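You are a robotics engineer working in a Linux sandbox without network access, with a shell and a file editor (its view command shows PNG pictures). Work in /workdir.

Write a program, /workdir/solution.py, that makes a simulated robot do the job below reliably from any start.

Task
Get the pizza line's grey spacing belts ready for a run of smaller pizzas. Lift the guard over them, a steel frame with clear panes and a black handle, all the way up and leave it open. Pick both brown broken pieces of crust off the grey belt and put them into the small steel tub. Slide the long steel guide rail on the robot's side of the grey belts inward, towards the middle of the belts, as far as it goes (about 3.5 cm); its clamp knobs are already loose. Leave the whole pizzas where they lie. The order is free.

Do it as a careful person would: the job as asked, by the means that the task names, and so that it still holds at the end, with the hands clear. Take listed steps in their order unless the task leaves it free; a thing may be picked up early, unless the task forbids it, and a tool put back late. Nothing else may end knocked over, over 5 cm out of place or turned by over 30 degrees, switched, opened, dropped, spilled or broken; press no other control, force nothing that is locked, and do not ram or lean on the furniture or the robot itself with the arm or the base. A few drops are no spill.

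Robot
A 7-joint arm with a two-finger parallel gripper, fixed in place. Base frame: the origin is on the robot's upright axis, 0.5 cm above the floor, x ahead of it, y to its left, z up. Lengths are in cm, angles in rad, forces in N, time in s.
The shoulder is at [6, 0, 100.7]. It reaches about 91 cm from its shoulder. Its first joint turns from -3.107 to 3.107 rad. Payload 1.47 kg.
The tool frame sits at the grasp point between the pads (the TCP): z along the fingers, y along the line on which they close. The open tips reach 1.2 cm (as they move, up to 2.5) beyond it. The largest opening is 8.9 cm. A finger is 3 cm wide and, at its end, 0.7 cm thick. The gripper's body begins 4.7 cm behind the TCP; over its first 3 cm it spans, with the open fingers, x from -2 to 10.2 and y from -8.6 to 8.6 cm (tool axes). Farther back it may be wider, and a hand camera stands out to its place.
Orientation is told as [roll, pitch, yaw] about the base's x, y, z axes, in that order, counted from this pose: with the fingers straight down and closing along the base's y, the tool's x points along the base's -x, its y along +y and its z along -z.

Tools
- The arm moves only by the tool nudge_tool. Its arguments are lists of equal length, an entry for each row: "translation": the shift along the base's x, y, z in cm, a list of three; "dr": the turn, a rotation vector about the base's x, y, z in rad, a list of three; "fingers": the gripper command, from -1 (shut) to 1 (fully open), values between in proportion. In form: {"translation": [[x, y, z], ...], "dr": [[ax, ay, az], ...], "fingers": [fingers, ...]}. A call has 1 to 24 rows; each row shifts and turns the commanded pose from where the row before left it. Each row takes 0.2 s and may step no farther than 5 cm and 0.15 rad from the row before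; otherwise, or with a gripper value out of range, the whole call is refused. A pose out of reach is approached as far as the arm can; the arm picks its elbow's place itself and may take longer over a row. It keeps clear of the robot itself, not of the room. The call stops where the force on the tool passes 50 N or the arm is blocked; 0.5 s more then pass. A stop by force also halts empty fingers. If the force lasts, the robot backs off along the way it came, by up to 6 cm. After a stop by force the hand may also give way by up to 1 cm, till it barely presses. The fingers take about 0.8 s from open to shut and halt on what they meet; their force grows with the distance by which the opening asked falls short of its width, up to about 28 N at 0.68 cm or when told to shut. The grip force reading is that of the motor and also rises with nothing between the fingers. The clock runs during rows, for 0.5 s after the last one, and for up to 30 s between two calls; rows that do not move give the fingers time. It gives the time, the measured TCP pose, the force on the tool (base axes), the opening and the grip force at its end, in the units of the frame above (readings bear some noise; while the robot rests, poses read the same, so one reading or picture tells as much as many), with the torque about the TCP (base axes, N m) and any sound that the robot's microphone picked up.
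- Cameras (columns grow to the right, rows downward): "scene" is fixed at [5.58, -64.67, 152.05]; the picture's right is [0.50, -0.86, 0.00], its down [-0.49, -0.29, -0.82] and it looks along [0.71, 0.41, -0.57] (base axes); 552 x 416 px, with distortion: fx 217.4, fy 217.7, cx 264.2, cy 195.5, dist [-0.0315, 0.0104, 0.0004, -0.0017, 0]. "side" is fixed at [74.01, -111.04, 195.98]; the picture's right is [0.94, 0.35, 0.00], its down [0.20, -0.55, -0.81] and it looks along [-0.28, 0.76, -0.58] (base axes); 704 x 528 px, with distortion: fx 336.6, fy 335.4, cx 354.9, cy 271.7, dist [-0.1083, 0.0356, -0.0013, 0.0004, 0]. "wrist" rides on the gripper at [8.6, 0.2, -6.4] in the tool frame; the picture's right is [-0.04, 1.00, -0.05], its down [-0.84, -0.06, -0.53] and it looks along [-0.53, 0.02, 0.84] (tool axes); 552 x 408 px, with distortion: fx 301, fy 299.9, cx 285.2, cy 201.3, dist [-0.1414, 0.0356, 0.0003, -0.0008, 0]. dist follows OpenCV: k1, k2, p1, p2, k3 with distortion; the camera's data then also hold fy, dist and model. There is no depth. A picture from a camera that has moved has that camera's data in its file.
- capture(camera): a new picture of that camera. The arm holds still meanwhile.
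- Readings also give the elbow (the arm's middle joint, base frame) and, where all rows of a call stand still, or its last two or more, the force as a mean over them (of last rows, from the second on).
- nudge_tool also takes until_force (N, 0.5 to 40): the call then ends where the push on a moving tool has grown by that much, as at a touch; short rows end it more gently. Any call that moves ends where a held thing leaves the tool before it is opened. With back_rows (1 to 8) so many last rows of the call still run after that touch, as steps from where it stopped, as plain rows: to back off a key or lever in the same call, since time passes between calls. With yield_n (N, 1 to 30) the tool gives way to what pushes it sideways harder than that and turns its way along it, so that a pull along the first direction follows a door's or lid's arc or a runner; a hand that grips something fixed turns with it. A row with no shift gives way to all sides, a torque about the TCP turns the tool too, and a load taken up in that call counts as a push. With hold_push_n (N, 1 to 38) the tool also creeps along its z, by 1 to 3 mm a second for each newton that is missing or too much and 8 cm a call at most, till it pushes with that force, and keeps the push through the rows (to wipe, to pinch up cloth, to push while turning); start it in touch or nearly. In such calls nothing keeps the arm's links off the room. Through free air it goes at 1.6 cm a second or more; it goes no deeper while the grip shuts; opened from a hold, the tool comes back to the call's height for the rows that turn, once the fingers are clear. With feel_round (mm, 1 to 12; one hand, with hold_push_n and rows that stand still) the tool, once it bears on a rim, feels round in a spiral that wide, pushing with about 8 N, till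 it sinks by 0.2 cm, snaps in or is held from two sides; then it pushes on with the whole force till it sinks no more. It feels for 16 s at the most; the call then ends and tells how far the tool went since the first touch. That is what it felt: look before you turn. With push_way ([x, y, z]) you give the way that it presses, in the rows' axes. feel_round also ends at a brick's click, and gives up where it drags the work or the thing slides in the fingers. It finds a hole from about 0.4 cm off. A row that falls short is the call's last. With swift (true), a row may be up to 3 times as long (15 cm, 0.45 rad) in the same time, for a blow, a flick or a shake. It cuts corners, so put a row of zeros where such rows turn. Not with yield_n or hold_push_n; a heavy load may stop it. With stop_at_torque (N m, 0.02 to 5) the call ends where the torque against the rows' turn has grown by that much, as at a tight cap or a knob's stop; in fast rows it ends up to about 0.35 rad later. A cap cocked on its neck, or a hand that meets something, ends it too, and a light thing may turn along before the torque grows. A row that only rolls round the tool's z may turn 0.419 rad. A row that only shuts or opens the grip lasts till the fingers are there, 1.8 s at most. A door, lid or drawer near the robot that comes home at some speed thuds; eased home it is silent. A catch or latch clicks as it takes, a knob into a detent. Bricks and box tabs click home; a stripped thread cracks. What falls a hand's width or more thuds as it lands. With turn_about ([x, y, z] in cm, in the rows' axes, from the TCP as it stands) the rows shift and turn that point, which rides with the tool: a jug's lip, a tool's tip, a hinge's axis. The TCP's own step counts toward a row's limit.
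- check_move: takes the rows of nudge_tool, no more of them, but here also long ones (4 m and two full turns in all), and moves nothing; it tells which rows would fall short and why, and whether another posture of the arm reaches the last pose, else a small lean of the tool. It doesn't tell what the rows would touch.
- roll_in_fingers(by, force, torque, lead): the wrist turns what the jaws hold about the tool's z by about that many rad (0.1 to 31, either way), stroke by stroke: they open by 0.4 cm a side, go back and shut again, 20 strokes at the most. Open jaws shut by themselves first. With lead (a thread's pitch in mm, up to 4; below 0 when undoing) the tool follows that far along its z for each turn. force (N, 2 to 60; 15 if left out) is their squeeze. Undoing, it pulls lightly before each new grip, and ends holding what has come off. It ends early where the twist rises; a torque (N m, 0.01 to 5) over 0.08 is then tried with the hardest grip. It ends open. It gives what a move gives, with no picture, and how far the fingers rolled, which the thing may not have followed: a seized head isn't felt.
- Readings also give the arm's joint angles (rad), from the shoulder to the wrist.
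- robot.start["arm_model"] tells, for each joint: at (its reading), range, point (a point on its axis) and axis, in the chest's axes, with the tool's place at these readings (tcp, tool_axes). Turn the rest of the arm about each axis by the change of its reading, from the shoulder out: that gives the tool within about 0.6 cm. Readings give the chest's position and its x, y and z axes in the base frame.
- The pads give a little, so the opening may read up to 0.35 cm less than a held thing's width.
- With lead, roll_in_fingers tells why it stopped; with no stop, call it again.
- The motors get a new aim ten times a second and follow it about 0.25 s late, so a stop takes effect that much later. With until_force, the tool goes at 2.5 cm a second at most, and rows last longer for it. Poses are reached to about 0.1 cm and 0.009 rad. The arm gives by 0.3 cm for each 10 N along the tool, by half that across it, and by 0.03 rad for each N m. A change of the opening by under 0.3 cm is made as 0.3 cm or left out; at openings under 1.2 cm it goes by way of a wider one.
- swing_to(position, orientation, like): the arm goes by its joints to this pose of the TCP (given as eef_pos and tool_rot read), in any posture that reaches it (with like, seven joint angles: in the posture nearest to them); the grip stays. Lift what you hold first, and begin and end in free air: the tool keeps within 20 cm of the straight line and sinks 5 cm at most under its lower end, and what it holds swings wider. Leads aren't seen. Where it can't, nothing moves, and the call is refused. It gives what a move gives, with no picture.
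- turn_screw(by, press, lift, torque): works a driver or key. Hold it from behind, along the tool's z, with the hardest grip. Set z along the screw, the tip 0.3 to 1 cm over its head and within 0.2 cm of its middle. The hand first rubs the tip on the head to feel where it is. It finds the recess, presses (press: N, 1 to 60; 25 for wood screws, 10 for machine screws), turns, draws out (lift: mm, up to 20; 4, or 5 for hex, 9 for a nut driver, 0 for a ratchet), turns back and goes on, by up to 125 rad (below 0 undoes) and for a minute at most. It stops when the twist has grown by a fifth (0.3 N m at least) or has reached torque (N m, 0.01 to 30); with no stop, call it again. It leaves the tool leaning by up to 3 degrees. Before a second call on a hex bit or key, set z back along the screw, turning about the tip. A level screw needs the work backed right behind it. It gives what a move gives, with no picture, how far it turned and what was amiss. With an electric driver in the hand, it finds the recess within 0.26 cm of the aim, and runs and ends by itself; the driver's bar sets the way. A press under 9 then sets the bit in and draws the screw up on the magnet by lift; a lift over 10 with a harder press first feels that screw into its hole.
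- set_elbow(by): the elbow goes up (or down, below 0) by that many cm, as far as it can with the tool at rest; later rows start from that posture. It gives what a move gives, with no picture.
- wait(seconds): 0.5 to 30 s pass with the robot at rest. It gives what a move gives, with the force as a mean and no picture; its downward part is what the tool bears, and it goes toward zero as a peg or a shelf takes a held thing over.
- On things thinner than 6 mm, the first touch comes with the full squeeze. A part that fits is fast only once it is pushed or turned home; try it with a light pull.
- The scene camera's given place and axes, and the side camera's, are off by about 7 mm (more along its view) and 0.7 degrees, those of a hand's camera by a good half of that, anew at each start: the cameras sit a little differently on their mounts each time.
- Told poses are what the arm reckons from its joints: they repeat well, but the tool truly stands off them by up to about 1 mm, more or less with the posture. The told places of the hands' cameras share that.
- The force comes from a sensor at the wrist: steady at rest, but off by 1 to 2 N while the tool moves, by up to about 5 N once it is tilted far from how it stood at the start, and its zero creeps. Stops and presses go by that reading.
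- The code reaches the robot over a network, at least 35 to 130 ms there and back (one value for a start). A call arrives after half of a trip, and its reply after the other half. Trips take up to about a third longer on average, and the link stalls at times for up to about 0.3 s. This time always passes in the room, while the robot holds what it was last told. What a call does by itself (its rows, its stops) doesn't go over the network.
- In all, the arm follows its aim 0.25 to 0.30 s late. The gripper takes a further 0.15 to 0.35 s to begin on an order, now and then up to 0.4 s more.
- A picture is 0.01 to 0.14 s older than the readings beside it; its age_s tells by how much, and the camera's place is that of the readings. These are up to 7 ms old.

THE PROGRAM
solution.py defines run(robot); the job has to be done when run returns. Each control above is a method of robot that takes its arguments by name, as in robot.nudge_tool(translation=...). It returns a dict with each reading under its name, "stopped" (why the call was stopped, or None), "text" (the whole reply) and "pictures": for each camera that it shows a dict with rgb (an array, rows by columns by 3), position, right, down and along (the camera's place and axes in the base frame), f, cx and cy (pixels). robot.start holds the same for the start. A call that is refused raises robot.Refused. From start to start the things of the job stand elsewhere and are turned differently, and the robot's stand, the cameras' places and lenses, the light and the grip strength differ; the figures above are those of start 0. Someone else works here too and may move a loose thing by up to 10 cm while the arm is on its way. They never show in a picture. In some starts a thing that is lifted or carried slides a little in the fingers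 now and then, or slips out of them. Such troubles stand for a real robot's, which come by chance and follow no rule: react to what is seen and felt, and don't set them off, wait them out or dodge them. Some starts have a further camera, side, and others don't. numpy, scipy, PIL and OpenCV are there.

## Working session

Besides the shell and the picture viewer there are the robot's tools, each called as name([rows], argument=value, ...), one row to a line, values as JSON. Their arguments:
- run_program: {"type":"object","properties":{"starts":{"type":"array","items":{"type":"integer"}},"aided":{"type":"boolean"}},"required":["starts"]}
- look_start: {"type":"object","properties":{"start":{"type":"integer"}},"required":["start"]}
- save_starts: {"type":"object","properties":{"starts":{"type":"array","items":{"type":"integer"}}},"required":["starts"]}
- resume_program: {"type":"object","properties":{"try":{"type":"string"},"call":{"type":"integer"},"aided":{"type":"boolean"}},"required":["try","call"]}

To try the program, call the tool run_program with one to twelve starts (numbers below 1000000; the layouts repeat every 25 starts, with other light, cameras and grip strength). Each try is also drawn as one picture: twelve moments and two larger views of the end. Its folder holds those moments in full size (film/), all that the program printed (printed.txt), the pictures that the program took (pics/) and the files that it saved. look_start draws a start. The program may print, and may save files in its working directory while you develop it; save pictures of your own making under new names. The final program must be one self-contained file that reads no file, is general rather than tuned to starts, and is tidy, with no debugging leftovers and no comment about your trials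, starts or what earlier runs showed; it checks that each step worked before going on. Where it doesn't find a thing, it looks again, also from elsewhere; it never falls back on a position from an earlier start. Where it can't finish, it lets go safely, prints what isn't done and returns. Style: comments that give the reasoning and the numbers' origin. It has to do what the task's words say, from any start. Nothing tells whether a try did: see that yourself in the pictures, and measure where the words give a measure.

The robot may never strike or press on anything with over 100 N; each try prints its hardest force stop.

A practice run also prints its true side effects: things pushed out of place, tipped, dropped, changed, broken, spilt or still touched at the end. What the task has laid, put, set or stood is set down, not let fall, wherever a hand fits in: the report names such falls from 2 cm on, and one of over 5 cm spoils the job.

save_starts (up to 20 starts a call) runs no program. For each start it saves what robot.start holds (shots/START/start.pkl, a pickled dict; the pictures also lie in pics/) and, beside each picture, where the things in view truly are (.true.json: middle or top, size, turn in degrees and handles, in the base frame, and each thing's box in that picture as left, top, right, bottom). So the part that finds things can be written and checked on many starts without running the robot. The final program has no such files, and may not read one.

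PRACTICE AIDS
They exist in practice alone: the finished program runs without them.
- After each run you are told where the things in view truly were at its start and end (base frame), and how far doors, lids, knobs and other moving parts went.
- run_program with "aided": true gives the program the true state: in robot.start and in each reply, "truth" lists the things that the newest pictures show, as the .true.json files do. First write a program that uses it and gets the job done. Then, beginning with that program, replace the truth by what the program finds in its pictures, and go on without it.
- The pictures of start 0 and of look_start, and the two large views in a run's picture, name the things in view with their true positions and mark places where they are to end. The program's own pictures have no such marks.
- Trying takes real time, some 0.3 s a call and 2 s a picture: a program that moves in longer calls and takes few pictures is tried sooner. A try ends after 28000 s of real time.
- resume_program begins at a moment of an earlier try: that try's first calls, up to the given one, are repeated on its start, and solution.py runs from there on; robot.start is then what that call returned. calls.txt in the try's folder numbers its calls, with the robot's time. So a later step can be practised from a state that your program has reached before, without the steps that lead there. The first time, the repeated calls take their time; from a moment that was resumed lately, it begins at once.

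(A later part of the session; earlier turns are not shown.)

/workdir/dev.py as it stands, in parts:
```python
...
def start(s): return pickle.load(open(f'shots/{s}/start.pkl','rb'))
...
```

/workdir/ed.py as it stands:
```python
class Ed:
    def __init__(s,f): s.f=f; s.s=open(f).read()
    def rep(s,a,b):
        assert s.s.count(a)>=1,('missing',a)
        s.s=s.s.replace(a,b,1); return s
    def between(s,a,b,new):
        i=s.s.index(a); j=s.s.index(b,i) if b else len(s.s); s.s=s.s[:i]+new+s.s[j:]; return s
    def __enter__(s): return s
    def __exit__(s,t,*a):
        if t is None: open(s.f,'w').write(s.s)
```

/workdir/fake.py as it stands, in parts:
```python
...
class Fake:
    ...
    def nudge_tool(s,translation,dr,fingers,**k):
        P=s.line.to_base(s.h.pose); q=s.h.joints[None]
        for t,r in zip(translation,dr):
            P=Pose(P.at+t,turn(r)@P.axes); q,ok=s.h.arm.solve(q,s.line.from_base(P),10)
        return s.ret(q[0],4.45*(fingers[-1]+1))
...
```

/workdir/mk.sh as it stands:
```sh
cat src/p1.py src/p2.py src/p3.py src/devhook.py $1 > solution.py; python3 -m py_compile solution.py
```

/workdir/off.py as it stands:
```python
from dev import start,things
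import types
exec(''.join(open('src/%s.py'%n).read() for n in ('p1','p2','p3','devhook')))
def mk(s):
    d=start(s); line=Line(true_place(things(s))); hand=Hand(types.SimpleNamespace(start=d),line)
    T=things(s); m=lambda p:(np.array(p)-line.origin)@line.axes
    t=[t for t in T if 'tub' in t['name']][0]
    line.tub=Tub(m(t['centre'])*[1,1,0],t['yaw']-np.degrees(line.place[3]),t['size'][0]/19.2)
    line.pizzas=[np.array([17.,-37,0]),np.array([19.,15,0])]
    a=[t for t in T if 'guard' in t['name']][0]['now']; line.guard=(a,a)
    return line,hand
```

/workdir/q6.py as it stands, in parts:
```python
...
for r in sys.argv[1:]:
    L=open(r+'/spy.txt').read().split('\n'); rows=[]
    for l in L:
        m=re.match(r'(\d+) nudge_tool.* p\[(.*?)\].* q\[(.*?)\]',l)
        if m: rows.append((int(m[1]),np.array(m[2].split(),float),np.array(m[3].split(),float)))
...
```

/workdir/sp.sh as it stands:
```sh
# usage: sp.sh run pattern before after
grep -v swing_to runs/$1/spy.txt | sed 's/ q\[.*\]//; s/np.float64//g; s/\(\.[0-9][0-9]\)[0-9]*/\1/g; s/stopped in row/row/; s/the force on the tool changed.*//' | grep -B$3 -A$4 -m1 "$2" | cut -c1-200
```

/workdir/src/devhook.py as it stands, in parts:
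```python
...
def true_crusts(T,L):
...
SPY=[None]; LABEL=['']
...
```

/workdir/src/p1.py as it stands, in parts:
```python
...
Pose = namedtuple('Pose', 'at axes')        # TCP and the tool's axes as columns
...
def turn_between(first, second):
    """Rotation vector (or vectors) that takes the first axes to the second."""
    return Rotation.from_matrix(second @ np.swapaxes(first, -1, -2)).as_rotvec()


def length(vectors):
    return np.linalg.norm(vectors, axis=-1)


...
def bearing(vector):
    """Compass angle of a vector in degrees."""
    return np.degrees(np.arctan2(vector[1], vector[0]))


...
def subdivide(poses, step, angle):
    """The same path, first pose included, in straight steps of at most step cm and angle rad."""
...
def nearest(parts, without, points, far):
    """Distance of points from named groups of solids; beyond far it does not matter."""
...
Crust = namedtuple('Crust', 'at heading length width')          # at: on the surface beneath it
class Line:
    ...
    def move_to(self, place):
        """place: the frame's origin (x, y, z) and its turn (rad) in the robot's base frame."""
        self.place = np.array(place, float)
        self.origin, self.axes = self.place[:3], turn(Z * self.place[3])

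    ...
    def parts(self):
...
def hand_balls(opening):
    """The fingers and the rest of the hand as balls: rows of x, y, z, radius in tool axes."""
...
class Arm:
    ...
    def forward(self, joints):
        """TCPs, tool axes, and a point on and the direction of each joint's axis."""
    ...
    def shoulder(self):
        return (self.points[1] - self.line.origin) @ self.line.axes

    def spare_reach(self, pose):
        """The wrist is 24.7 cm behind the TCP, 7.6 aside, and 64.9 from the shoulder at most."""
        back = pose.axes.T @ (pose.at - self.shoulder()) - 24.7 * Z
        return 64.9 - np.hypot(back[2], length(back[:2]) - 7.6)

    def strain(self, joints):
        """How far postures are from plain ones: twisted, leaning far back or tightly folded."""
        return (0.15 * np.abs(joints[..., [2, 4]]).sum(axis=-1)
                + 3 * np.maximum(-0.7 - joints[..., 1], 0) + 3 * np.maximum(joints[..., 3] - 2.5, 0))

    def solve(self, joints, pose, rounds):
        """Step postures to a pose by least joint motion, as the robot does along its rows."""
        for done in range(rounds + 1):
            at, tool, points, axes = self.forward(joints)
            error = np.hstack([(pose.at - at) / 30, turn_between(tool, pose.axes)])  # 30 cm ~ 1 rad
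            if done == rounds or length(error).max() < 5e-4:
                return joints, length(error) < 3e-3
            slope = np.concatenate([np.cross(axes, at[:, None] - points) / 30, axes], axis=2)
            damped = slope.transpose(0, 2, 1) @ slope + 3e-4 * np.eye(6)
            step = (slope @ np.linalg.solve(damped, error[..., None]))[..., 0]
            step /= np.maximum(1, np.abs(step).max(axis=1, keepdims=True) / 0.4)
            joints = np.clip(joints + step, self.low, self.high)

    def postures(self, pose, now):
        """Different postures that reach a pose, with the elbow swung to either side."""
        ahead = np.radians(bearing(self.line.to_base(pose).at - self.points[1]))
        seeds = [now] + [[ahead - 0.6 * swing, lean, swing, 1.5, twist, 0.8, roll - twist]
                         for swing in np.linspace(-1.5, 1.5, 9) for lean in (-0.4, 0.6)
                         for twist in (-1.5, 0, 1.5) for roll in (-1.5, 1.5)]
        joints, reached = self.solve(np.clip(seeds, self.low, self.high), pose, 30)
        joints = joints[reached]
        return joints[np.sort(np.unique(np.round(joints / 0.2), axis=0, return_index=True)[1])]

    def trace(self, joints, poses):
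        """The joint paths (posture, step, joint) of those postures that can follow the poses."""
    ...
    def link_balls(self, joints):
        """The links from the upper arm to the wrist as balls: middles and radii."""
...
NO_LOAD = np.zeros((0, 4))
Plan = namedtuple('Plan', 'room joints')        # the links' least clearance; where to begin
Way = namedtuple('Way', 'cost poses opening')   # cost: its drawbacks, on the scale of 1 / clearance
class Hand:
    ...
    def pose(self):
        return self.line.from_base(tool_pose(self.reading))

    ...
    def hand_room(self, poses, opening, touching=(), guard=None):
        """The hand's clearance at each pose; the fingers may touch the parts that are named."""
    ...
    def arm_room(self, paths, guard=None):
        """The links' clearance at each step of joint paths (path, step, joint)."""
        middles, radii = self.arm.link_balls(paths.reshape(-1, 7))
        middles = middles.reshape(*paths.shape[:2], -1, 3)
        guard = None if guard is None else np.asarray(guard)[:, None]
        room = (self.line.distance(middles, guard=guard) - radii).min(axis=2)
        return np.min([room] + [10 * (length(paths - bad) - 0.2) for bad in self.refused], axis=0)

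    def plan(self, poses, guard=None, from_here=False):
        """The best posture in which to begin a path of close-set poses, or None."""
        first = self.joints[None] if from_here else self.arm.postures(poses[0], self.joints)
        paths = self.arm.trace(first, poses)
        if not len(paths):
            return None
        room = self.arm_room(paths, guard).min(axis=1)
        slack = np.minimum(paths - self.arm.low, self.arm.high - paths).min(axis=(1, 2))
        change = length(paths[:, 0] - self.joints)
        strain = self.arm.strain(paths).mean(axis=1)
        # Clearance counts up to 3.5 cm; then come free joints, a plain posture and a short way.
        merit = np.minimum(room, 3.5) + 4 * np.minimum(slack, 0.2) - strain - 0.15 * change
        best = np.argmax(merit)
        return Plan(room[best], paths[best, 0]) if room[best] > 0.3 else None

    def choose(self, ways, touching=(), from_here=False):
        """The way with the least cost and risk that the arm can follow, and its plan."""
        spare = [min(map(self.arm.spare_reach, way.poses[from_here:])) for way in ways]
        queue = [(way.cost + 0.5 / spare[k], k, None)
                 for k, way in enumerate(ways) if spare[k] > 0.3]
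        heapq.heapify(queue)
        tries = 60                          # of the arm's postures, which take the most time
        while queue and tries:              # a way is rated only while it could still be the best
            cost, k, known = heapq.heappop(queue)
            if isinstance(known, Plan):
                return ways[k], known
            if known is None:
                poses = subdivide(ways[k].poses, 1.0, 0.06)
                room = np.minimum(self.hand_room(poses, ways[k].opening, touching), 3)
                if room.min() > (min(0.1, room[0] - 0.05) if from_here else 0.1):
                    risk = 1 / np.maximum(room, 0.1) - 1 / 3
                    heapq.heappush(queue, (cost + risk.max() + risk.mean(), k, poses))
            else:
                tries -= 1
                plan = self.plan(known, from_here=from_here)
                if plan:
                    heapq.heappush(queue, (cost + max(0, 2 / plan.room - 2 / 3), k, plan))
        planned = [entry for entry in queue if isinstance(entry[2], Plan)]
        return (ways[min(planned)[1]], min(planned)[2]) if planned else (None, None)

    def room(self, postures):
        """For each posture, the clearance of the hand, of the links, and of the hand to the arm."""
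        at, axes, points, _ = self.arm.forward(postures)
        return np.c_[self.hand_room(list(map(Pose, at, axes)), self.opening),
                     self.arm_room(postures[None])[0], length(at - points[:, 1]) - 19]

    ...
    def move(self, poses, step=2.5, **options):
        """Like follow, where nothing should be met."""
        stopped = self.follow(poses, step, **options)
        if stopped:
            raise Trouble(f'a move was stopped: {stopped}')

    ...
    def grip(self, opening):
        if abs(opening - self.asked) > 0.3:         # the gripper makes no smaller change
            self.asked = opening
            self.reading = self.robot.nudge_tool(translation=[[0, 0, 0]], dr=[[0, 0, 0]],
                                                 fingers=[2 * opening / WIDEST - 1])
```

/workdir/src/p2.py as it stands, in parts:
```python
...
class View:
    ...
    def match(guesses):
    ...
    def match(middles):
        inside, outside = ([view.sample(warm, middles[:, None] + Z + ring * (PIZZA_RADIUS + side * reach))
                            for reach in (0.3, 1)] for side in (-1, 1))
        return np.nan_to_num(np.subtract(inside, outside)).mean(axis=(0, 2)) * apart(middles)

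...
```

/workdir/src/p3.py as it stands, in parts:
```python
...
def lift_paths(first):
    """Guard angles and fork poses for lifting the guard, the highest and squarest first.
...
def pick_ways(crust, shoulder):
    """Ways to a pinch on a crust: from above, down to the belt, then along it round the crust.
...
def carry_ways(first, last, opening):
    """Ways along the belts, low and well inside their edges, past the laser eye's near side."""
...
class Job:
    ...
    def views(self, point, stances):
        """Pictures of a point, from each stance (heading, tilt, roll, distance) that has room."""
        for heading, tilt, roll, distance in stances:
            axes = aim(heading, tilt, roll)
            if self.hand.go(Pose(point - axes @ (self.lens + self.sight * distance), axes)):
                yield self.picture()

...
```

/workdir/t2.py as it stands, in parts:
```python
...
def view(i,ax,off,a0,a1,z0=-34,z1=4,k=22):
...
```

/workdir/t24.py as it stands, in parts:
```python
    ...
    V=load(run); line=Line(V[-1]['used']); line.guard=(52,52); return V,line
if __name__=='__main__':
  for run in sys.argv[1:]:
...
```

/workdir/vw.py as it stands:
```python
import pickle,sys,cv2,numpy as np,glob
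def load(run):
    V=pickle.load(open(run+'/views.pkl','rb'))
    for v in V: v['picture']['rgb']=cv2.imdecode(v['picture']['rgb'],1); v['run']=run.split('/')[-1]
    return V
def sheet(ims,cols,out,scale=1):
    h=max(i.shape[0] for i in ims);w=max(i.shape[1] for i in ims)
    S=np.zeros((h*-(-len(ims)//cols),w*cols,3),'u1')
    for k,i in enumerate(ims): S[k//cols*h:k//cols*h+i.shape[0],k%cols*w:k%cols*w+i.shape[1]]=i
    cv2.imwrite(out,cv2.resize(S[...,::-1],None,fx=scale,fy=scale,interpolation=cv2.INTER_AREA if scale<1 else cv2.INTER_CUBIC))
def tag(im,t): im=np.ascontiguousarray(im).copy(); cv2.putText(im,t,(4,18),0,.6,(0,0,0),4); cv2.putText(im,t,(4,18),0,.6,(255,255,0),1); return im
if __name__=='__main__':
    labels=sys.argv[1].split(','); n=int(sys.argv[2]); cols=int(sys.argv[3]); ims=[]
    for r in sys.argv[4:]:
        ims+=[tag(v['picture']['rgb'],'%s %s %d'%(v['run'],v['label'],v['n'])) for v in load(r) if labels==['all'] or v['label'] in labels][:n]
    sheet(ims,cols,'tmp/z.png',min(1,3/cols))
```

```bash
cd /workdir && cat > t25.py <<'E'
from off import *
import re,sys,glob
line,hand=mk(15); arm=hand.arm; line.guard=(52,52)
def sv(q):
    at,tool,points,axes=arm.forward(q); J=np.concatenate([np.cross(axes,at[:,None]-points)/30,axes],axis=2); return np.linalg.svd(J)[1][:,-1]
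for r in sorted(glob.glob('runs/01[78]*')):
    rows=[]
    for l in open(r+'/spy.txt'):
        m=re.match(r'(\d+) nudge_tool.* p\[(.*?)\].* q\[(.*?)\]',l)
        if m: rows.append((int(m[1]),np.array(m[2].split(),float),np.array(m[3].split(),float)))
    s=sv(np.array([x[2] for x in rows])); p2=[k for k,x in enumerate(rows) if x[1][0]>14 and abs(x[1][1]+13)<6 and x[1][2]<9]
    print(r,'min %.3f at'%s.min(),rows[s.argmin()][0],rows[s.argmin()][1],'pick2',s[p2].round(3).tolist()[:6])
import pickle
V=pickle.load(open('runs/018_start215/views.pkl','rb')); line.move_to(V[0]['place'])
q0=np.array([[-1.22,1.,0.75,1.31,-2.17,-0.03,1.45]]); q1=np.array([[-0.88,1.19,0.35,0.88,-1.56,-0.21,1.09]])
at,ax,_,_=arm.forward(q0); P=subdivide([Pose(at[0],ax[0]),Pose(at[0]+[4.6,1.96,0],ax[0])],0.8,1); path=arm.trace(q0,P)[0]
print(at); print(np.c_[path,sv(path),hand.room(path)]); print(arm.forward(q1)[0],turn_between(ax[0],arm.forward(q1)[1][0]),hand.room(q1))
for q in (path[-1:],q1):
    m,r=arm.link_balls(q); at,ax,_,_=arm.forward(q); f,b=hand_balls(5.8); B=at[0]+b[:,:3]@ax[0].T
    for n in ('rail','clamp','frame','pizza'):
        print(n,'links',(nearest({n:line.parts()[n]},(),m[0],10)-r).min().round(2),'hand',(nearest({n:line.parts()[n]},(),B,10)-b[:,3]).min().round(2),end=' | ')
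    print()
E
OMP_NUM_THREADS=1 python3 t25.py; grep -A1 "^68 " runs/018_start215/spy.txt | head -1; grep -n "^68\|^ 68" runs/018_start215/calls.txt | cut -c1-400
```

```text
runs/017_start0 min 0.104 at 61 [ 18.04 -13.77   2.33] pick2 [0.121, 0.11, 0.104, 0.11, 0.132, 0.132]
runs/017_start18 min 0.079 at 72 [ 22.06 -13.14   2.63] pick2 [0.133, 0.16, 0.173, 0.166, 0.079, 0.079]
runs/017_start38 min 0.113 at 51 [ 15.25 -68.86  14.71] pick2 [0.143, 0.164, 0.178, 0.169, 0.13, 0.13]
runs/017_start44 min 0.156 at 52 [ 10.97 -41.21  13.28] pick2 [0.211, 0.229, 0.237, 0.233, 0.214, 0.214]
runs/018_start205 min 0.113 at 66 [ 21.85 -13.46   2.57] pick2 [0.129, 0.151, 0.165, 0.164, 0.113, 0.113]
runs/018_start207 min 0.132 at 24 [-23.61   3.45  76.26] pick2 [0.148, 0.18, 0.193, 0.197, 0.158, 0.158]
runs/018_start208 min 0.107 at 61 [ 18.53 -13.78   2.27] pick2 [0.125, 0.114, 0.107, 0.108, 0.134, 0.134]
runs/018_start209 min 0.086 at 25 [-24.24   3.98  74.42] pick2 [0.128, 0.151, 0.163, 0.16, 0.11, 0.11]
runs/018_start210 min 0.030 at 62 [ 18.27 -13.83   2.28] pick2 [0.084, 0.061, 0.03, 0.045, 0.118, 0.118]
runs/018_start211 min 0.118 at 69 [ 22.   -13.48   2.59] pick2 [0.127, 0.152, 0.169, 0.166, 0.118, 0.118]
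runs/018_start214 min 0.054 at 67 [ 21.94 -13.3    2.61] pick2 [0.093, 0.121, 0.133, 0.133, 0.054, 0.054]
runs/018_start215 min 0.027 at 68 [ 24.34 -13.48   3.31] pick2 [0.062, 0.093, 0.11, 0.107, 0.027, 0.046]
runs/018_start216 min 0.086 at 65 [ 22.01 -13.39   2.54] pick2 [0.092, 0.118, 0.133, 0.132, 0.086, 0.086]
runs/018_start217 min 0.086 at 64 [ 21.92 -13.13   2.5 ] pick2 [0.1, 0.124, 0.136, 0.131, 0.086, 0.086]
runs/018_start220 min 0.095 at 26 [-23.59   3.44  76.6 ] pick2 [0.125, 0.155, 0.171, 0.171, 0.12, 0.12]
runs/018_start221 min 0.109 at 24 [-23.51   3.59  76.23] pick2 [0.14, 0.171, 0.183, 0.181, 0.14, 0.14]
[[ 17.5  -15.38   2.6 ]]
[[-1.22  1.    0.75  1.31 -2.17 -0.03  1.45  0.11  0.66  4.   58.68]
 [-1.18  1.    0.7   1.27 -2.11 -0.05  1.42  0.09  0.7   4.   59.37]
 [-1.13  1.01  0.64  1.23 -2.03 -0.08  1.38  0.08  0.7   3.98 60.06]
 [-1.08  1.01  0.56  1.2  -1.94 -0.11  1.34  0.06  0.7   3.8  60.76]
 [-1.01  1.01  0.45  1.17 -1.79 -0.16  1.26  0.04  0.7   3.42 61.45]
 [-0.97  1.    0.39  1.19 -1.51 -0.19  1.03  0.03  0.7   1.94 62.14]
 [-1.01  1.04  0.49  1.2  -1.42 -0.13  0.86  0.06  0.7   1.03 62.84]
 [-1.03  1.08  0.56  1.18 -1.38 -0.09  0.76  0.08  0.7   0.63 63.54]]
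[[ 24.51 -12.92   2.93]] [ 0.02 -0.1  -0.01] [[ 0.57  1.63 65.95]]
rail links 0.63 hand 4.85 | clamp links 4.0 hand 6.1 | frame links 4.0 hand 0.93 | pizza links 3.7 hand 2.52 | 
rail links 2.41 hand 3.79 | clamp links 4.0 hand 6.1 | frame links 1.63 hand 1.26 | pizza links 2.46 hand 3.26 | 
68 nudge_tool {'until_force': 5} t136 p[ 24.34 -13.48   3.31] F[-7.6 -5.2  2.2] w5.84 g0 q[-0.88  1.19  0.35  0.88 -1.56 -0.21  1.09] STOP stopped in row 13: the arm was blocked (hand on something outside); the commanded pose is 
68:68 136.4 s nudge_tool
```

```bash
cd /workdir && python3 - <<'E'
from ed import Ed
with Ed('src/p1.py') as e:
    e.between('    def solve(self, joints, pose, rounds):','    def postures(self','''    def slopes(self, joints):
        """TCPs, tool axes, and how each joint shifts and turns the tool; 30 cm count as 1 rad."""
        at, tool, points, axes = self.forward(joints)
        return at, tool, np.concatenate([np.cross(axes, at[:, None] - points) / 30, axes], axis=2)

    def agility(self, joints):
        """Zero in a singular posture, where the joints leap and the tool leaves its path."""
        return np.linalg.svd(self.slopes(joints)[2], compute_uv=False)[:, -1]

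    def solve(self, joints, pose, rounds):
        """Step postures to a pose by least joint motion, as the robot does along its rows."""
        for done in range(rounds + 1):
            at, tool, slope = self.slopes(joints)
            error = np.hstack([(pose.at - at) / 30, turn_between(tool, pose.axes)])
            if done == rounds or length(error).max() < 5e-4:
                return joints, length(error) < 3e-3
            damped = slope.transpose(0, 2, 1) @ slope + 3e-4 * np.eye(6)
            step = (slope @ np.linalg.solve(damped, error[..., None]))[..., 0]
            step /= np.maximum(1, np.abs(step).max(axis=1, keepdims=True) / 0.4)
            joints = np.clip(joints + step, self.low, self.high)

''')
    e.rep("Plan = namedtuple('Plan', 'room joints')        # the links' least clearance; where to begin",
          "Plan = namedtuple('Plan', 'room agility joints')    # the least on the way; where to begin")
    e.between("        room = self.arm_room(paths, guard).min(axis=1)\n","    def choose(",'''        room = self.arm_room(paths, guard).min(axis=1)
        agility = self.arm.agility(paths.reshape(-1, 7)).reshape(len(paths), -1).min(axis=1)
        slack = np.minimum(paths - self.arm.low, self.arm.high - paths).min(axis=(1, 2))
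        # Clearance and agility count up to a point; then come free joints, a plain posture and a
        # short way.
        merit = (np.minimum(room, 3.5) + 30 * np.minimum(agility, 0.15) + 4 * np.minimum(slack, 0.2)
                 - self.arm.strain(paths).mean(axis=1) - 0.15 * length(paths[:, 0] - self.joints))
        usable = (room > 0.3) & (agility > 0.06)
        best = np.argmax(np.where(usable, merit, -np.inf))
        return Plan(room[best], agility[best], paths[best, 0]) if usable[best] else None

''')
    e.rep("                    heapq.heappush(queue, (cost + max(0, 2 / plan.room - 2 / 3), k, plan))",
          "                    risk = max(0, 2 / plan.room - 2 / 3) + max(0, 0.3 / plan.agility - 2)\n                    heapq.heappush(queue, (cost + risk, k, plan))")
E
cat > t26.py <<'E'
from off import *
import sys
from multiprocessing import Pool
def one(s):
    line,hand=mk(s); a=line.guard[0]
    lifts=[(hand.plan(p,an),an,p) for an,p in lift_paths(a) if hand.arm.spare_reach(p[-1])>.5]; lifts=[l for l in lifts if l[0]]
    pl,an,_=max(lifts,key=lambda l:l[1][-1]+2*min(l[0].room,2.5))
    out='%2d lift %.0f r%.1f ag%.2f'%(s,an[-1],pl.room,pl.agility)
    line.guard=(52,52); sh=hand.arm.shoulder()
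    for c in (Crust(np.array([12.1,-10.9,0]),5,6.6,2.8),Crust(np.array([23,-12.8,0]),25,4.9,3)):
        t0=time.process_time(); w,p=hand.choose(pick_ways(c,sh),('belts',))
        if not w: out+=' NONE'; continue
        P=subdivide(w.poses,1,.06); ax=w.poses[0].axes
        out+=' | h%3.0f t%2.0f hand%.1f r%.1f ag%.2f q5 %4.1f %.1fs'%(bearing(-ax[:,0]*-1),np.degrees(np.arccos(-ax[2,2])),hand.hand_room(P,w.opening,('belts',)).min(),p.room,p.agility,p.joints[4],time.process_time()-t0)
    return out
if __name__=='__main__':
    with Pool(4) as p: print('\n'.join(p.map(one,range(25))))
E
nproc; OMP_NUM_THREADS=1 python3 t26.py
```

```text
2
 0 lift 48 r4.0 ag0.15 | h  5 t30 hand1.9 r4.0 ag0.18 q5 -0.0 0.4s | h 13 t63 hand1.0 r2.0 ag0.14 q5 -1.6 2.2s
 1 lift 48 r4.0 ag0.15 | h  5 t30 hand1.9 r4.0 ag0.26 q5 -0.0 0.3s | h 13 t63 hand1.0 r4.0 ag0.15 q5 -1.8 1.3s
 2 lift 50 r4.0 ag0.15 | h  5 t30 hand1.9 r4.0 ag0.32 q5 -0.1 0.4s | h 13 t63 hand1.0 r4.0 ag0.17 q5 -2.0 1.7s
 3 lift 49 r3.8 ag0.15 | h  5 t30 hand1.9 r4.0 ag0.31 q5 -0.1 0.4s | h 13 t63 hand1.0 r4.0 ag0.15 q5 -1.9 1.6s
 4 lift 49 r3.6 ag0.14 | h  5 t30 hand1.9 r4.0 ag0.32 q5 -0.1 0.4s | h 25 t63 hand1.0 r4.0 ag0.15 q5 -2.2 1.5s
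 5 lift 48 r4.0 ag0.11 | h  5 t30 hand1.9 r4.0 ag0.29 q5 -0.1 0.3s | h 25 t63 hand1.0 r3.6 ag0.15 q5 -2.2 1.4s
 6 lift 49 r4.0 ag0.12 | h  5 t30 hand1.9 r4.0 ag0.25 q5 -0.0 0.3s | h 13 t63 hand1.0 r4.0 ag0.15 q5 -1.8 1.2s
 7 lift 51 r4.0 ag0.14 | h  5 t12 hand1.8 r4.0 ag0.27 q5 -0.1 0.4s | h 25 t63 hand1.0 r4.0 ag0.15 q5  2.3 1.7s
 8 lift 49 r4.0 ag0.16 | h  5 t30 hand1.9 r4.0 ag0.24 q5 -0.0 0.3s | h  1 t63 hand1.0 r3.6 ag0.15 q5 -1.3 2.2s
 9 lift 49 r4.0 ag0.16 | h  5 t30 hand1.9 r4.0 ag0.31 q5 -0.1 0.4s | h 13 t63 hand1.0 r4.0 ag0.18 q5 -2.0 1.7s
10 lift 48 r4.0 ag0.16 | h  5 t30 hand1.9 r4.0 ag0.25 q5 -0.0 0.3s | h 13 t63 hand1.0 r4.0 ag0.15 q5 -1.8 1.2s
11 lift 50 r4.0 ag0.16 | h  5 t12 hand1.8 r4.0 ag0.23 q5  0.0 0.4s | h 25 t63 hand1.0 r4.0 ag0.15 q5 -2.8 1.9s
12 lift 50 r4.0 ag0.15 | h  5 t12 hand1.8 r4.0 ag0.28 q5 -0.1 0.4s | h 25 t63 hand1.0 r3.5 ag0.15 q5  2.3 1.9s
13 lift 51 r4.0 ag0.16 | h  5 t12 hand1.8 r4.0 ag0.25 q5 -0.1 0.4s | h 25 t63 hand1.0 r3.3 ag0.15 q5  2.1 1.5s
14 lift 50 r4.0 ag0.11 | h  5 t30 hand1.9 r4.0 ag0.32 q5 -0.0 0.4s | h 13 t63 hand1.0 r4.0 ag0.16 q5 -2.0 1.7s
15 lift 51 r4.0 ag0.15 | h  5 t30 hand1.9 r4.0 ag0.33 q5 -0.1 0.4s | h 13 t63 hand1.0 r3.6 ag0.15 q5 -2.1 1.6s
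16 lift 48 r4.0 ag0.13 | h  5 t30 hand1.9 r4.0 ag0.28 q5 -0.1 0.4s | h 13 t63 hand1.0 r4.0 ag0.15 q5 -1.8 1.5s
17 lift 50 r4.0 ag0.12 | h  5 t30 hand1.9 r4.0 ag0.30 q5 -0.0 0.4s | h 13 t63 hand1.0 r4.0 ag0.16 q5 -1.9 1.5s
18 lift 47 r3.1 ag0.16 | h  5 t30 hand1.9 r4.0 ag0.27 q5 -0.1 0.3s | h 25 t63 hand1.0 r3.8 ag0.15 q5 -2.2 1.4s
19 lift 51 r2.6 ag0.31 | h  5 tnan hand1.9 r4.0 ag0.34 q5  0.0 0.3s | h 25 t63 hand1.0 r4.0 ag0.21 q5  2.1 3.0s
20 lift 51 r4.0 ag0.11 | h  5 t12 hand1.8 r4.0 ag0.23 q5  0.0 0.4s | h 13 t63 hand1.0 r3.6 ag0.15 q5 -0.8 1.9s
21 lift 51 r4.0 ag0.12 | h  5 t12 hand1.8 r4.0 ag0.26 q5 -0.0 0.4s | h 25 t63 hand1.0 r4.0 ag0.15 q5  2.3 1.6s
22 lift 49 r4.0 ag0.15 | h  5 t30 hand1.9 r4.0 ag0.25 q5 -0.0 0.3s | h 13 t63 hand1.0 r3.3 ag0.15 q5 -1.8 1.6s
23 lift 49 r4.0 ag0.16 | h  5 t30 hand1.9 r4.0 ag0.32 q5 -0.1 0.4s | h 25 t63 hand1.0 r3.4 ag0.15 q5 -2.1 1.6s
24 lift 49 r3.4 ag0.11 | h  5 t30 hand1.9 r4.0 ag0.30 q5 -0.3 0.3s | h 13 t63 hand1.0 r4.0 ag0.15 q5 -1.9 1.5s/workdir/t26.py:14: RuntimeWarning: invalid value encountered in arccos
  out+=' | h%3.0f t%2.0f hand%.1f r%.1f ag%.2f q5 %4.1f %.1fs'%(bearing(-ax[:,0]*-1),np.degrees(np.arccos(-ax[2,2])),hand.hand_room(P,w.opening,('belts',)).min(),p.room,p.agility,p.joints[4],time.process_time()-t0)
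```

```bash
cd /workdir && cat > src/x_slip.py <<'E'

# forced losses of the crust on its way (development)
RNG=[None]; DROPS=[0]; USE_TRUTH=False; YS=(-27,-46); MAXD=2
_carry=Job.carry
def carry(self,goal,posture):
    hand=self.hand
    if RNG[0] is None: RNG[0]=np.random.default_rng(int(np.asarray(self.robot.start['pictures']['scene']['rgb']).sum()))
    if DROPS[0]<=self.in_tub and DROPS[0]<MAXD:
        way,_=hand.choose(carry_ways(hand.pose,goal,hand.opening),from_here=True)
        if way:
            DROPS[0]+=1
            y=RNG[0].uniform(YS[1],YS[0]); P=subdivide(way.poses,2,.08); k=int(np.argmin([abs(p.at[1]-y) for p in P])); k=max(1,min(k,len(P)-2))
            hand.move(P[1:k+1],step=2.0); a=hand.asked; hand.grip(a+2.5); hand.move(P[k+1:],step=2.0); hand.grip(a); print('forced drop at',P[k].at); return
    _carry(self,goal,posture)
Job.carry=carry
_fc=find_crusts
def find_crusts(view,*a):
    c=_fc(view,*a)
    if USE_TRUTH:
        T=[t for t in true_crusts(SPY[0].truth,view.line) if t.at[2]>0 and length((t.at-view.line.tub.at)[:2])>9]
        c=[k for k in c if all(length((k.at-t.at)[:2])>4 for t in T)]+T
    return c
E
cat src/x_slip.py > tmp/x.py; echo "USE_TRUTH=True" >> tmp/x.py; sh mk.sh tmp/x.py
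```

```text
(no output)
```

run_program(starts=[301,302,313,322,323,324], aided=true)

```text
start 301: the program ran to its end; ended at 266 s after 136 calls; force stops 0; side effects: none; picture: runs/019_start301/film.png
truly, at the start (base frame, cm): guard lid middle [117.1, 9.1, 122.7], turned to 7.9 degrees (shut 0.0, open 52.0); piece of crust middle [77.3, -28.0, 91.0]; scrap tub middle [32.1, -64.4, 94.2], turned -66.0 degrees; piece of crust middle [83.1, -37.5, 91.0]; aisle side guide rail middle [102.1, 9.3, 97.2], slid to 0.0 (shut 0.0, open 3.5); aisle side entry clamp knob middle [77.9, -11.4, 107.2], turned to 180.0 degrees (shut 0.0, open 180.0)
truly, at the end (base frame, cm): guard lid middle [124.6, 0.6, 159.1], turned to 52.0 degrees (shut 0.0, open 52.0); piece of crust middle [30.7, -66.9, 91.4]; scrap tub middle [32.1, -64.4, 94.2], turned -66.0 degrees; piece of crust middle [34.5, -66.9, 91.6]; aisle side guide rail middle [104.4, 6.6, 97.2], slid to 3.5 (shut 0.0, open 3.5)
truly, parts that move: guard lid turns from 0 (shut) to 52 (open) degrees: 7.9 at the start, 7.8 to 52 on the way, 52 at the end; aisle side guide rail slides from 0 (shut) to 35 (open) mm: 0 at the start, 0 to 35 on the way, 35 at the end; aisle side entry clamp knob turns from 0 (shut) to 180 (open) degrees: 180 at the start, 180 to 180 on the way, 180 at the end; first air knob turns from 0 (shut) to 270 (open) degrees: 180 at the start, 180 to 180 on the way, 180 at the end; second air knob turns from 0 (shut) to 270 (open) degrees: 180 at the start, 180 to 180 on the way, 180 at the end; cabinet side entry clamp knob turns from 0 (shut) to 180 (open) degrees: 0 at the start, 0 to 0 on the way, 0 at the end
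forced drop at [ 11.   -43.    14.46]
Trying again: the crust is not between the fingers.
forced drop at [ 11.   -29.02   9.5 ]
Trying again: the crust is not between the fingers.
cpu 23 t 265.7 calls 136
place error [ 0.24 -0.34  0.34] 0.21

start 302: the program ran to its end; ended at 286 s after 142 calls; force stops 0; side effects: none; picture: runs/019_start302/film.png
truly, at the start (base frame, cm): guard lid middle [110.6, 19.1, 122.4], turned to 8.1 degrees (shut 0.0, open 52.0); piece of crust middle [75.2, -22.3, 90.6]; scrap tub middle [35.1, -64.6, 93.8], turned -136.0 degrees; piece of crust middle [82.1, -31.1, 90.5]; aisle side guide rail middle [95.6, 17.5, 96.8], slid to 0.0 (shut 0.0, open 3.5); aisle side entry clamp knob middle [74.0, -5.8, 106.7], turned to 180.0 degrees (shut 0.0, open 180.0)
truly, at the end (base frame, cm): guard lid middle [119.0, 11.5, 158.7], turned to 52.0 degrees (shut 0.0, open 52.0); piece of crust middle [34.0, -65.3, 90.9]; scrap tub middle [35.1, -64.6, 93.8], turned -136.0 degrees; piece of crust middle [34.3, -66.1, 92.1]; aisle side guide rail middle [98.2, 15.2, 96.8], slid to 3.5 (shut 0.0, open 3.5)
truly, parts that move: guard lid turns from 0 (shut) to 52 (open) degrees: 8.1 at the start, 8.1 to 52 on the way, 52 at the end; aisle side guide rail slides from 0 (shut) to 35 (open) mm: 0 at the start, 0 to 35 on the way, 35 at the end; aisle side entry clamp knob turns from 0 (shut) to 180 (open) degrees: 180 at the start, 180 to 180 on the way, 180 at the end; first air knob turns from 0 (shut) to 270 (open) degrees: 180 at the start, 180 to 180 on the way, 180 at the end; second air knob turns from 0 (shut) to 270 (open) degrees: 180 at the start, 180 to 180 on the way, 180 at the end; cabinet side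 entry clamp knob turns from 0 (shut) to 180 (open) degrees: 0 at the start, 0 to 0 on the way, 0 at the end
forced drop at [ 11.  -27.5   9.5]
Trying again: the crust is not between the fingers.
forced drop at [ 11.   -27.34   9.5 ]
Trying again: the crust is not between the fingers.
cpu 23 t 285.4 calls 142
place error [-0.04  0.   -0.31] 0.03

start 313: the program ran to its end; ended at 287 s after 139 calls; force stops 0; side effects: none; picture: runs/019_start313/film.png
truly, at the start (base frame, cm): guard lid middle [106.7, 11.5, 115.1], turned to -0.0 degrees (shut 0.0, open 52.0); piece of crust middle [70.0, -28.8, 90.4]; scrap tub middle [33.0, -72.8, 93.6], turned 44.0 degrees; piece of crust middle [76.8, -37.6, 90.3]; aisle side guide rail middle [90.9, 10.8, 96.5], slid to 0.0 (shut 0.0, open 3.5)
truly, at the end (base frame, cm): guard lid middle [114.2, 4.5, 158.5], turned to 52.0 degrees (shut 0.0, open 52.0); piece of crust middle [33.2, -72.0, 90.7]; scrap tub middle [33.0, -72.8, 93.6], turned 44.0 degrees; piece of crust middle [34.8, -75.7, 91.3]; aisle side guide rail middle [93.5, 8.5, 96.5], slid to 3.5 (shut 0.0, open 3.5)
truly, parts that move: guard lid turns from 0 (shut) to 52 (open) degrees: -0 at the start, -0 to 52 on the way, 52 at the end; aisle side guide rail slides from 0 (shut) to 35 (open) mm: 0 at the start, 0 to 35 on the way, 35 at the end; aisle side entry clamp knob turns from 0 (shut) to 180 (open) degrees: 180 at the start, 180 to 180 on the way, 180 at the end; first air knob turns from 0 (shut) to 270 (open) degrees: 180 at the start, 180 to 180 on the way, 180 at the end; second air knob turns from 0 (shut) to 270 (open) degrees: 180 at the start, 180 to 180 on the way, 180 at the end; cabinet side entry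 clamp knob turns from 0 (shut) to 180 (open) degrees: 0 at the start, 0 to 0 on the way, 0 at the end; crumb drawer slides from 0 (shut) to 740 (open) mm: 0 at the start, 0 to 0 on the way, 0 at the end
forced drop at [ 11.05 -44.88  14.47]
Trying again: the crust is not between the fingers.
forced drop at [ 11.   -39.67  13.65]
Trying again: the crust is not between the fingers.
cpu 25 t 286.6 calls 139
place error [ 0.07 -0.4   0.16] 0.07

start 322: the program ran to its end; ended at 265 s after 139 calls; force stops 0; side effects: none; picture: runs/019_start322/film.png
truly, at the start (base frame, cm): guard lid middle [115.6, 11.3, 115.5], turned to -0.0 degrees (shut 0.0, open 52.0); piece of crust middle [78.3, -28.3, 90.7]; scrap tub middle [41.2, -71.7, 93.9], turned 116.0 degrees; piece of crust middle [84.8, -37.3, 90.7]; aisle side guide rail middle [99.9, 10.9, 96.9], slid to 0.0 (shut 0.0, open 3.5)
truly, at the end (base frame, cm): guard lid middle [123.0, 4.2, 158.8], turned to 52.0 degrees (shut 0.0, open 52.0); piece of crust middle [41.1, -69.8, 91.1]; scrap tub middle [41.2, -71.7, 93.9], turned 116.0 degrees; piece of crust middle [42.7, -74.5, 91.5]; aisle side guide rail middle [102.4, 8.5, 96.9], slid to 3.5 (shut 0.0, open 3.5)
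truly, parts that move: guard lid turns from 0 (shut) to 52 (open) degrees: -0 at the start, -0 to 52 on the way, 52 at the end; aisle side guide rail slides from 0 (shut) to 35 (open) mm: 0 at the start, 0 to 35 on the way, 35 at the end; aisle side entry clamp knob turns from 0 (shut) to 180 (open) degrees: 180 at the start, 180 to 180 on the way, 180 at the end; first air knob turns from 0 (shut) to 270 (open) degrees: 180 at the start, 180 to 180 on the way, 180 at the end; second air knob turns from 0 (shut) to 270 (open) degrees: 180 at the start, 180 to 180 on the way, 180 at the end; cabinet side entry clamp knob turns from 0 (shut) to 180 (open) degrees: 0 at the start, 0 to 0 on the way, 0 at the end
forced drop at [ 11.   -36.33  11.16]
Trying again: the crust is not between the fingers.
forced drop at [ 11.   -27.59   9.5 ]
Trying again: the crust is not between the fingers.
cpu 26 t 264.6 calls 139
place error [ 0.35 -0.45  0.42] -0.0

start 323: the program ran to its end; ended at 273 s after 137 calls; force stops 0; side effects: none; picture: runs/019_start323/film.png
truly, at the start (base frame, cm): guard lid middle [113.8, 6.4, 123.1], turned to 9.0 degrees (shut 0.0, open 52.0); piece of crust middle [72.7, -29.3, 90.4]; scrap tub middle [34.3, -74.3, 93.8], turned 52.0 degrees; piece of crust middle [78.1, -38.9, 90.3]; aisle side guide rail middle [98.8, 7.1, 96.6], slid to 0.0 (shut 0.0, open 3.5)
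truly, at the end (base frame, cm): guard lid middle [121.0, -2.4, 158.5], turned to 52.0 degrees (shut 0.0, open 52.0); piece of crust middle [34.7, -77.6, 90.8]; scrap tub middle [34.3, -74.3, 93.8], turned 52.0 degrees; piece of crust middle [34.7, -78.8, 91.9]; aisle side guide rail middle [101.1, 4.3, 96.6], slid to 3.5 (shut 0.0, open 3.5)
truly, parts that move: guard lid turns from 0 (shut) to 52 (open) degrees: 9 at the start, 9 to 52 on the way, 52 at the end; aisle side guide rail slides from 0 (shut) to 35 (open) mm: 0 at the start, 0 to 35 on the way, 35 at the end; aisle side entry clamp knob turns from 0 (shut) to 180 (open) degrees: 180 at the start, 180 to 180 on the way, 180 at the end; first air knob turns from 0 (shut) to 270 (open) degrees: 180 at the start, 180 to 180 on the way, 180 at the end; second air knob turns from 0 (shut) to 270 (open) degrees: 180 at the start, 180 to 180 on the way, 180 at the end; cabinet side entry clamp knob turns from 0 (shut) to 180 (open) degrees: 0 at the start, 0 to 0 on the way, 0 at the end
forced drop at [ 11.   -34.67  10.33]
Trying again: the crust is not between the fingers.
forced drop at [ 11. -38.  12.]
Trying again: the crust is not between the fingers.
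cpu 22 t 273.4 calls 137
place error [-0.33 -0.43  0.09] 0.21

start 324: the program ran to its end; ended at 280 s after 180 calls; force stops 0; side effects: none; picture: runs/019_start324/film.png
truly, at the start (base frame, cm): guard lid middle [73.1, 85.7, 125.3], turned to 10.4 degrees (shut 0.0, open 52.0); piece of crust middle [73.4, 31.3, 91.4]; scrap tub middle [67.0, -27.0, 94.5], turned 33.0 degrees; piece of crust middle [84.3, 29.1, 91.4]; aisle side guide rail middle [62.9, 74.8, 97.6], slid to 0.0 (shut 0.0, open 3.5)
truly, at the end (base frame, cm): guard lid middle [84.6, 85.5, 159.5], turned to 52.0 degrees (shut 0.0, open 52.0); piece of crust middle [60.2, 8.5, 62.0]; scrap tub middle [67.0, -27.0, 94.5], turned 33.0 degrees; piece of crust middle [66.6, -28.0, 91.8]; aisle side guide rail middle [66.4, 74.7, 97.6], slid to 3.5 (shut 0.0, open 3.5)
truly, parts that move: guard lid turns from 0 (shut) to 52 (open) degrees: 10.4 at the start, 10.4 to 52 on the way, 52 at the end; aisle side guide rail slides from 0 (shut) to 35 (open) mm: 0 at the start, 0 to 35 on the way, 35 at the end; aisle side entry clamp knob turns from 0 (shut) to 180 (open) degrees: 180 at the start, 180 to 180 on the way, 180 at the end; first air knob turns from 0 (shut) to 270 (open) degrees: 180 at the start, 180 to 180 on the way, 180 at the end; second air knob turns from 0 (shut) to 270 (open) degrees: 180 at the start, 180 to 180 on the way, 180 at the end; cabinet side entry clamp knob turns from 0 (shut) to 180 (open) degrees: 0 at the start, 0 to 0 on the way, 0 at the end
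forced drop at [  8.09 -32.09  14.32]
Trying again: the crust is not between the fingers.
TROUBLE 1 of 2 are seen in the tub
TROUBLE 1 of 2 are seen in the tub
Not done: putting the crusts into the tub; 1 of 2 are seen in the tub.
cpu 22 t 280.3 calls 180
place error [ 0.12 -0.43  0.2 ] -0.2
```

```bash
cd /workdir && python3 vw.py close,held 12 6 runs/019_start30[12] runs/019_start313 runs/019_start32[23]; grep -h "felt" runs/019*/spy.txt | sed 's/np.float64//g; s/\(\.[0-9][0-9]\)[0-9]*/\1/g' | grep "2.1 *\]" | cut -c1-170; sh sp.sh 019_start324 "carry" 2 8; grep -h carry runs/01[789]*/spy.txt | cut -c7-17 | sort | uniq -c
```

```text
      felt [-0.    0.   -0.27] slide [0. 0. 0.] tilt 12.00 Crust(at=array([ 14.43, -41.57,   2.1 ]), heading=-4.36, length=6.28, width=2.77)
      felt [-0.    0.   -0.28] slide [0. 0. 0.] tilt 38.00 Crust(at=array([ 10.34, -27.65,   2.1 ]), heading=-6.50, length=4.52, width=2.90)
      felt [-0.    0.    0.23] slide [0. 0. 0.] tilt 54.00 Crust(at=array([ 13.34, -27.6 ,   2.1 ]), heading=-9.43, length=6.26, width=2.74)
      felt [-0.    0.    0.26] slide [0. 0. 0.] tilt 45.99 Crust(at=array([ 11.3 , -25.93,   2.1 ]), heading=-45.91, length=4.51, width=2.80)
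      felt [-0.    0.   -0.06] slide [0. 0. 0.] tilt 11.99 Crust(at=array([ 13.14, -40.61,   2.1 ]), heading=-28.59, length=6.22, width=2.78)
      felt [-0.    0.   -0.06] slide [0. 0. 0.] tilt 1.20e-06 Crust(at=array([  9.8 , -37.29,   2.1 ]), heading=-61.85, length=4.48, width=2.78)
      felt [-0.   -0.   -0.34] slide [0. 0. 0.] tilt 38.00 Crust(at=array([ 12.09, -34.89,   2.1 ]), heading=2.04, length=6.30, width=2.74)
      felt [-0.   -0.   -0.37] slide [0. 0. 0.] tilt 38.00 Crust(at=array([ 10.83, -27.22,   2.1 ]), heading=28.24, length=4.46, width=3.18)
      felt [-0.    0.   -0.13] slide [0. 0. 0.] tilt 45.99 Crust(at=array([ 13.62, -34.23,   2.1 ]), heading=-5.54, length=6.26, width=2.74)
      felt [-0.    0.   -0.09] slide [0. 0. 0.] tilt 8.53e-07 Crust(at=array([ 10.68, -36.86,   2.1 ]), heading=-15.78, length=4.47, width=3.10)
64 capture {'camera': 'wrist'} held cpu11
      drop 0.0 [ 0.99 -0.41  3.06] 10.00 4.0
      carry 0.23
65 nudge_tool  t130 p[ 10.32 -47.2   14.46] F[-0.4  0.7  0.2] w1.61 g0
      TRUTH [52.0, 0.0, [-0.6, -33.9, -28.8], [10.5, -47.5, 11.7], [7.1, -69.2, 3.7]]
66 nudge_tool  t133 p[  7.22 -69.37  14.58] F[0.1 0.6 0.4] w1.61 g0
      TRUTH [52.0, 0.0, [-0.6, -33.9, -28.8], [6.1, -69.2, 12.0], [7.1, -69.2, 3.7]]
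67 capture {'camera': 'wrist'} overtub cpu13
68 nudge_tool {'until_force': 3} t140 p[  8.01 -69.79   4.83] F[-0.1  0.4  0.5] w1.61 g0
      TRUTH [52.0, 0.0, [-0.6, -33.9, -28.8], [7.0, -69.5, 2.3], [7.1, -69.2, 3.7]]
69 nudge_tool {'until_force': 1.5} t142 p[  8.02 -69.75   3.45] F[-0.4  0.5  1.6] w1.61 g1 STOP row 11: 
     32 carry 0.237
      1 carry 0.3
      6 carry 0.375
      5 carry None
```

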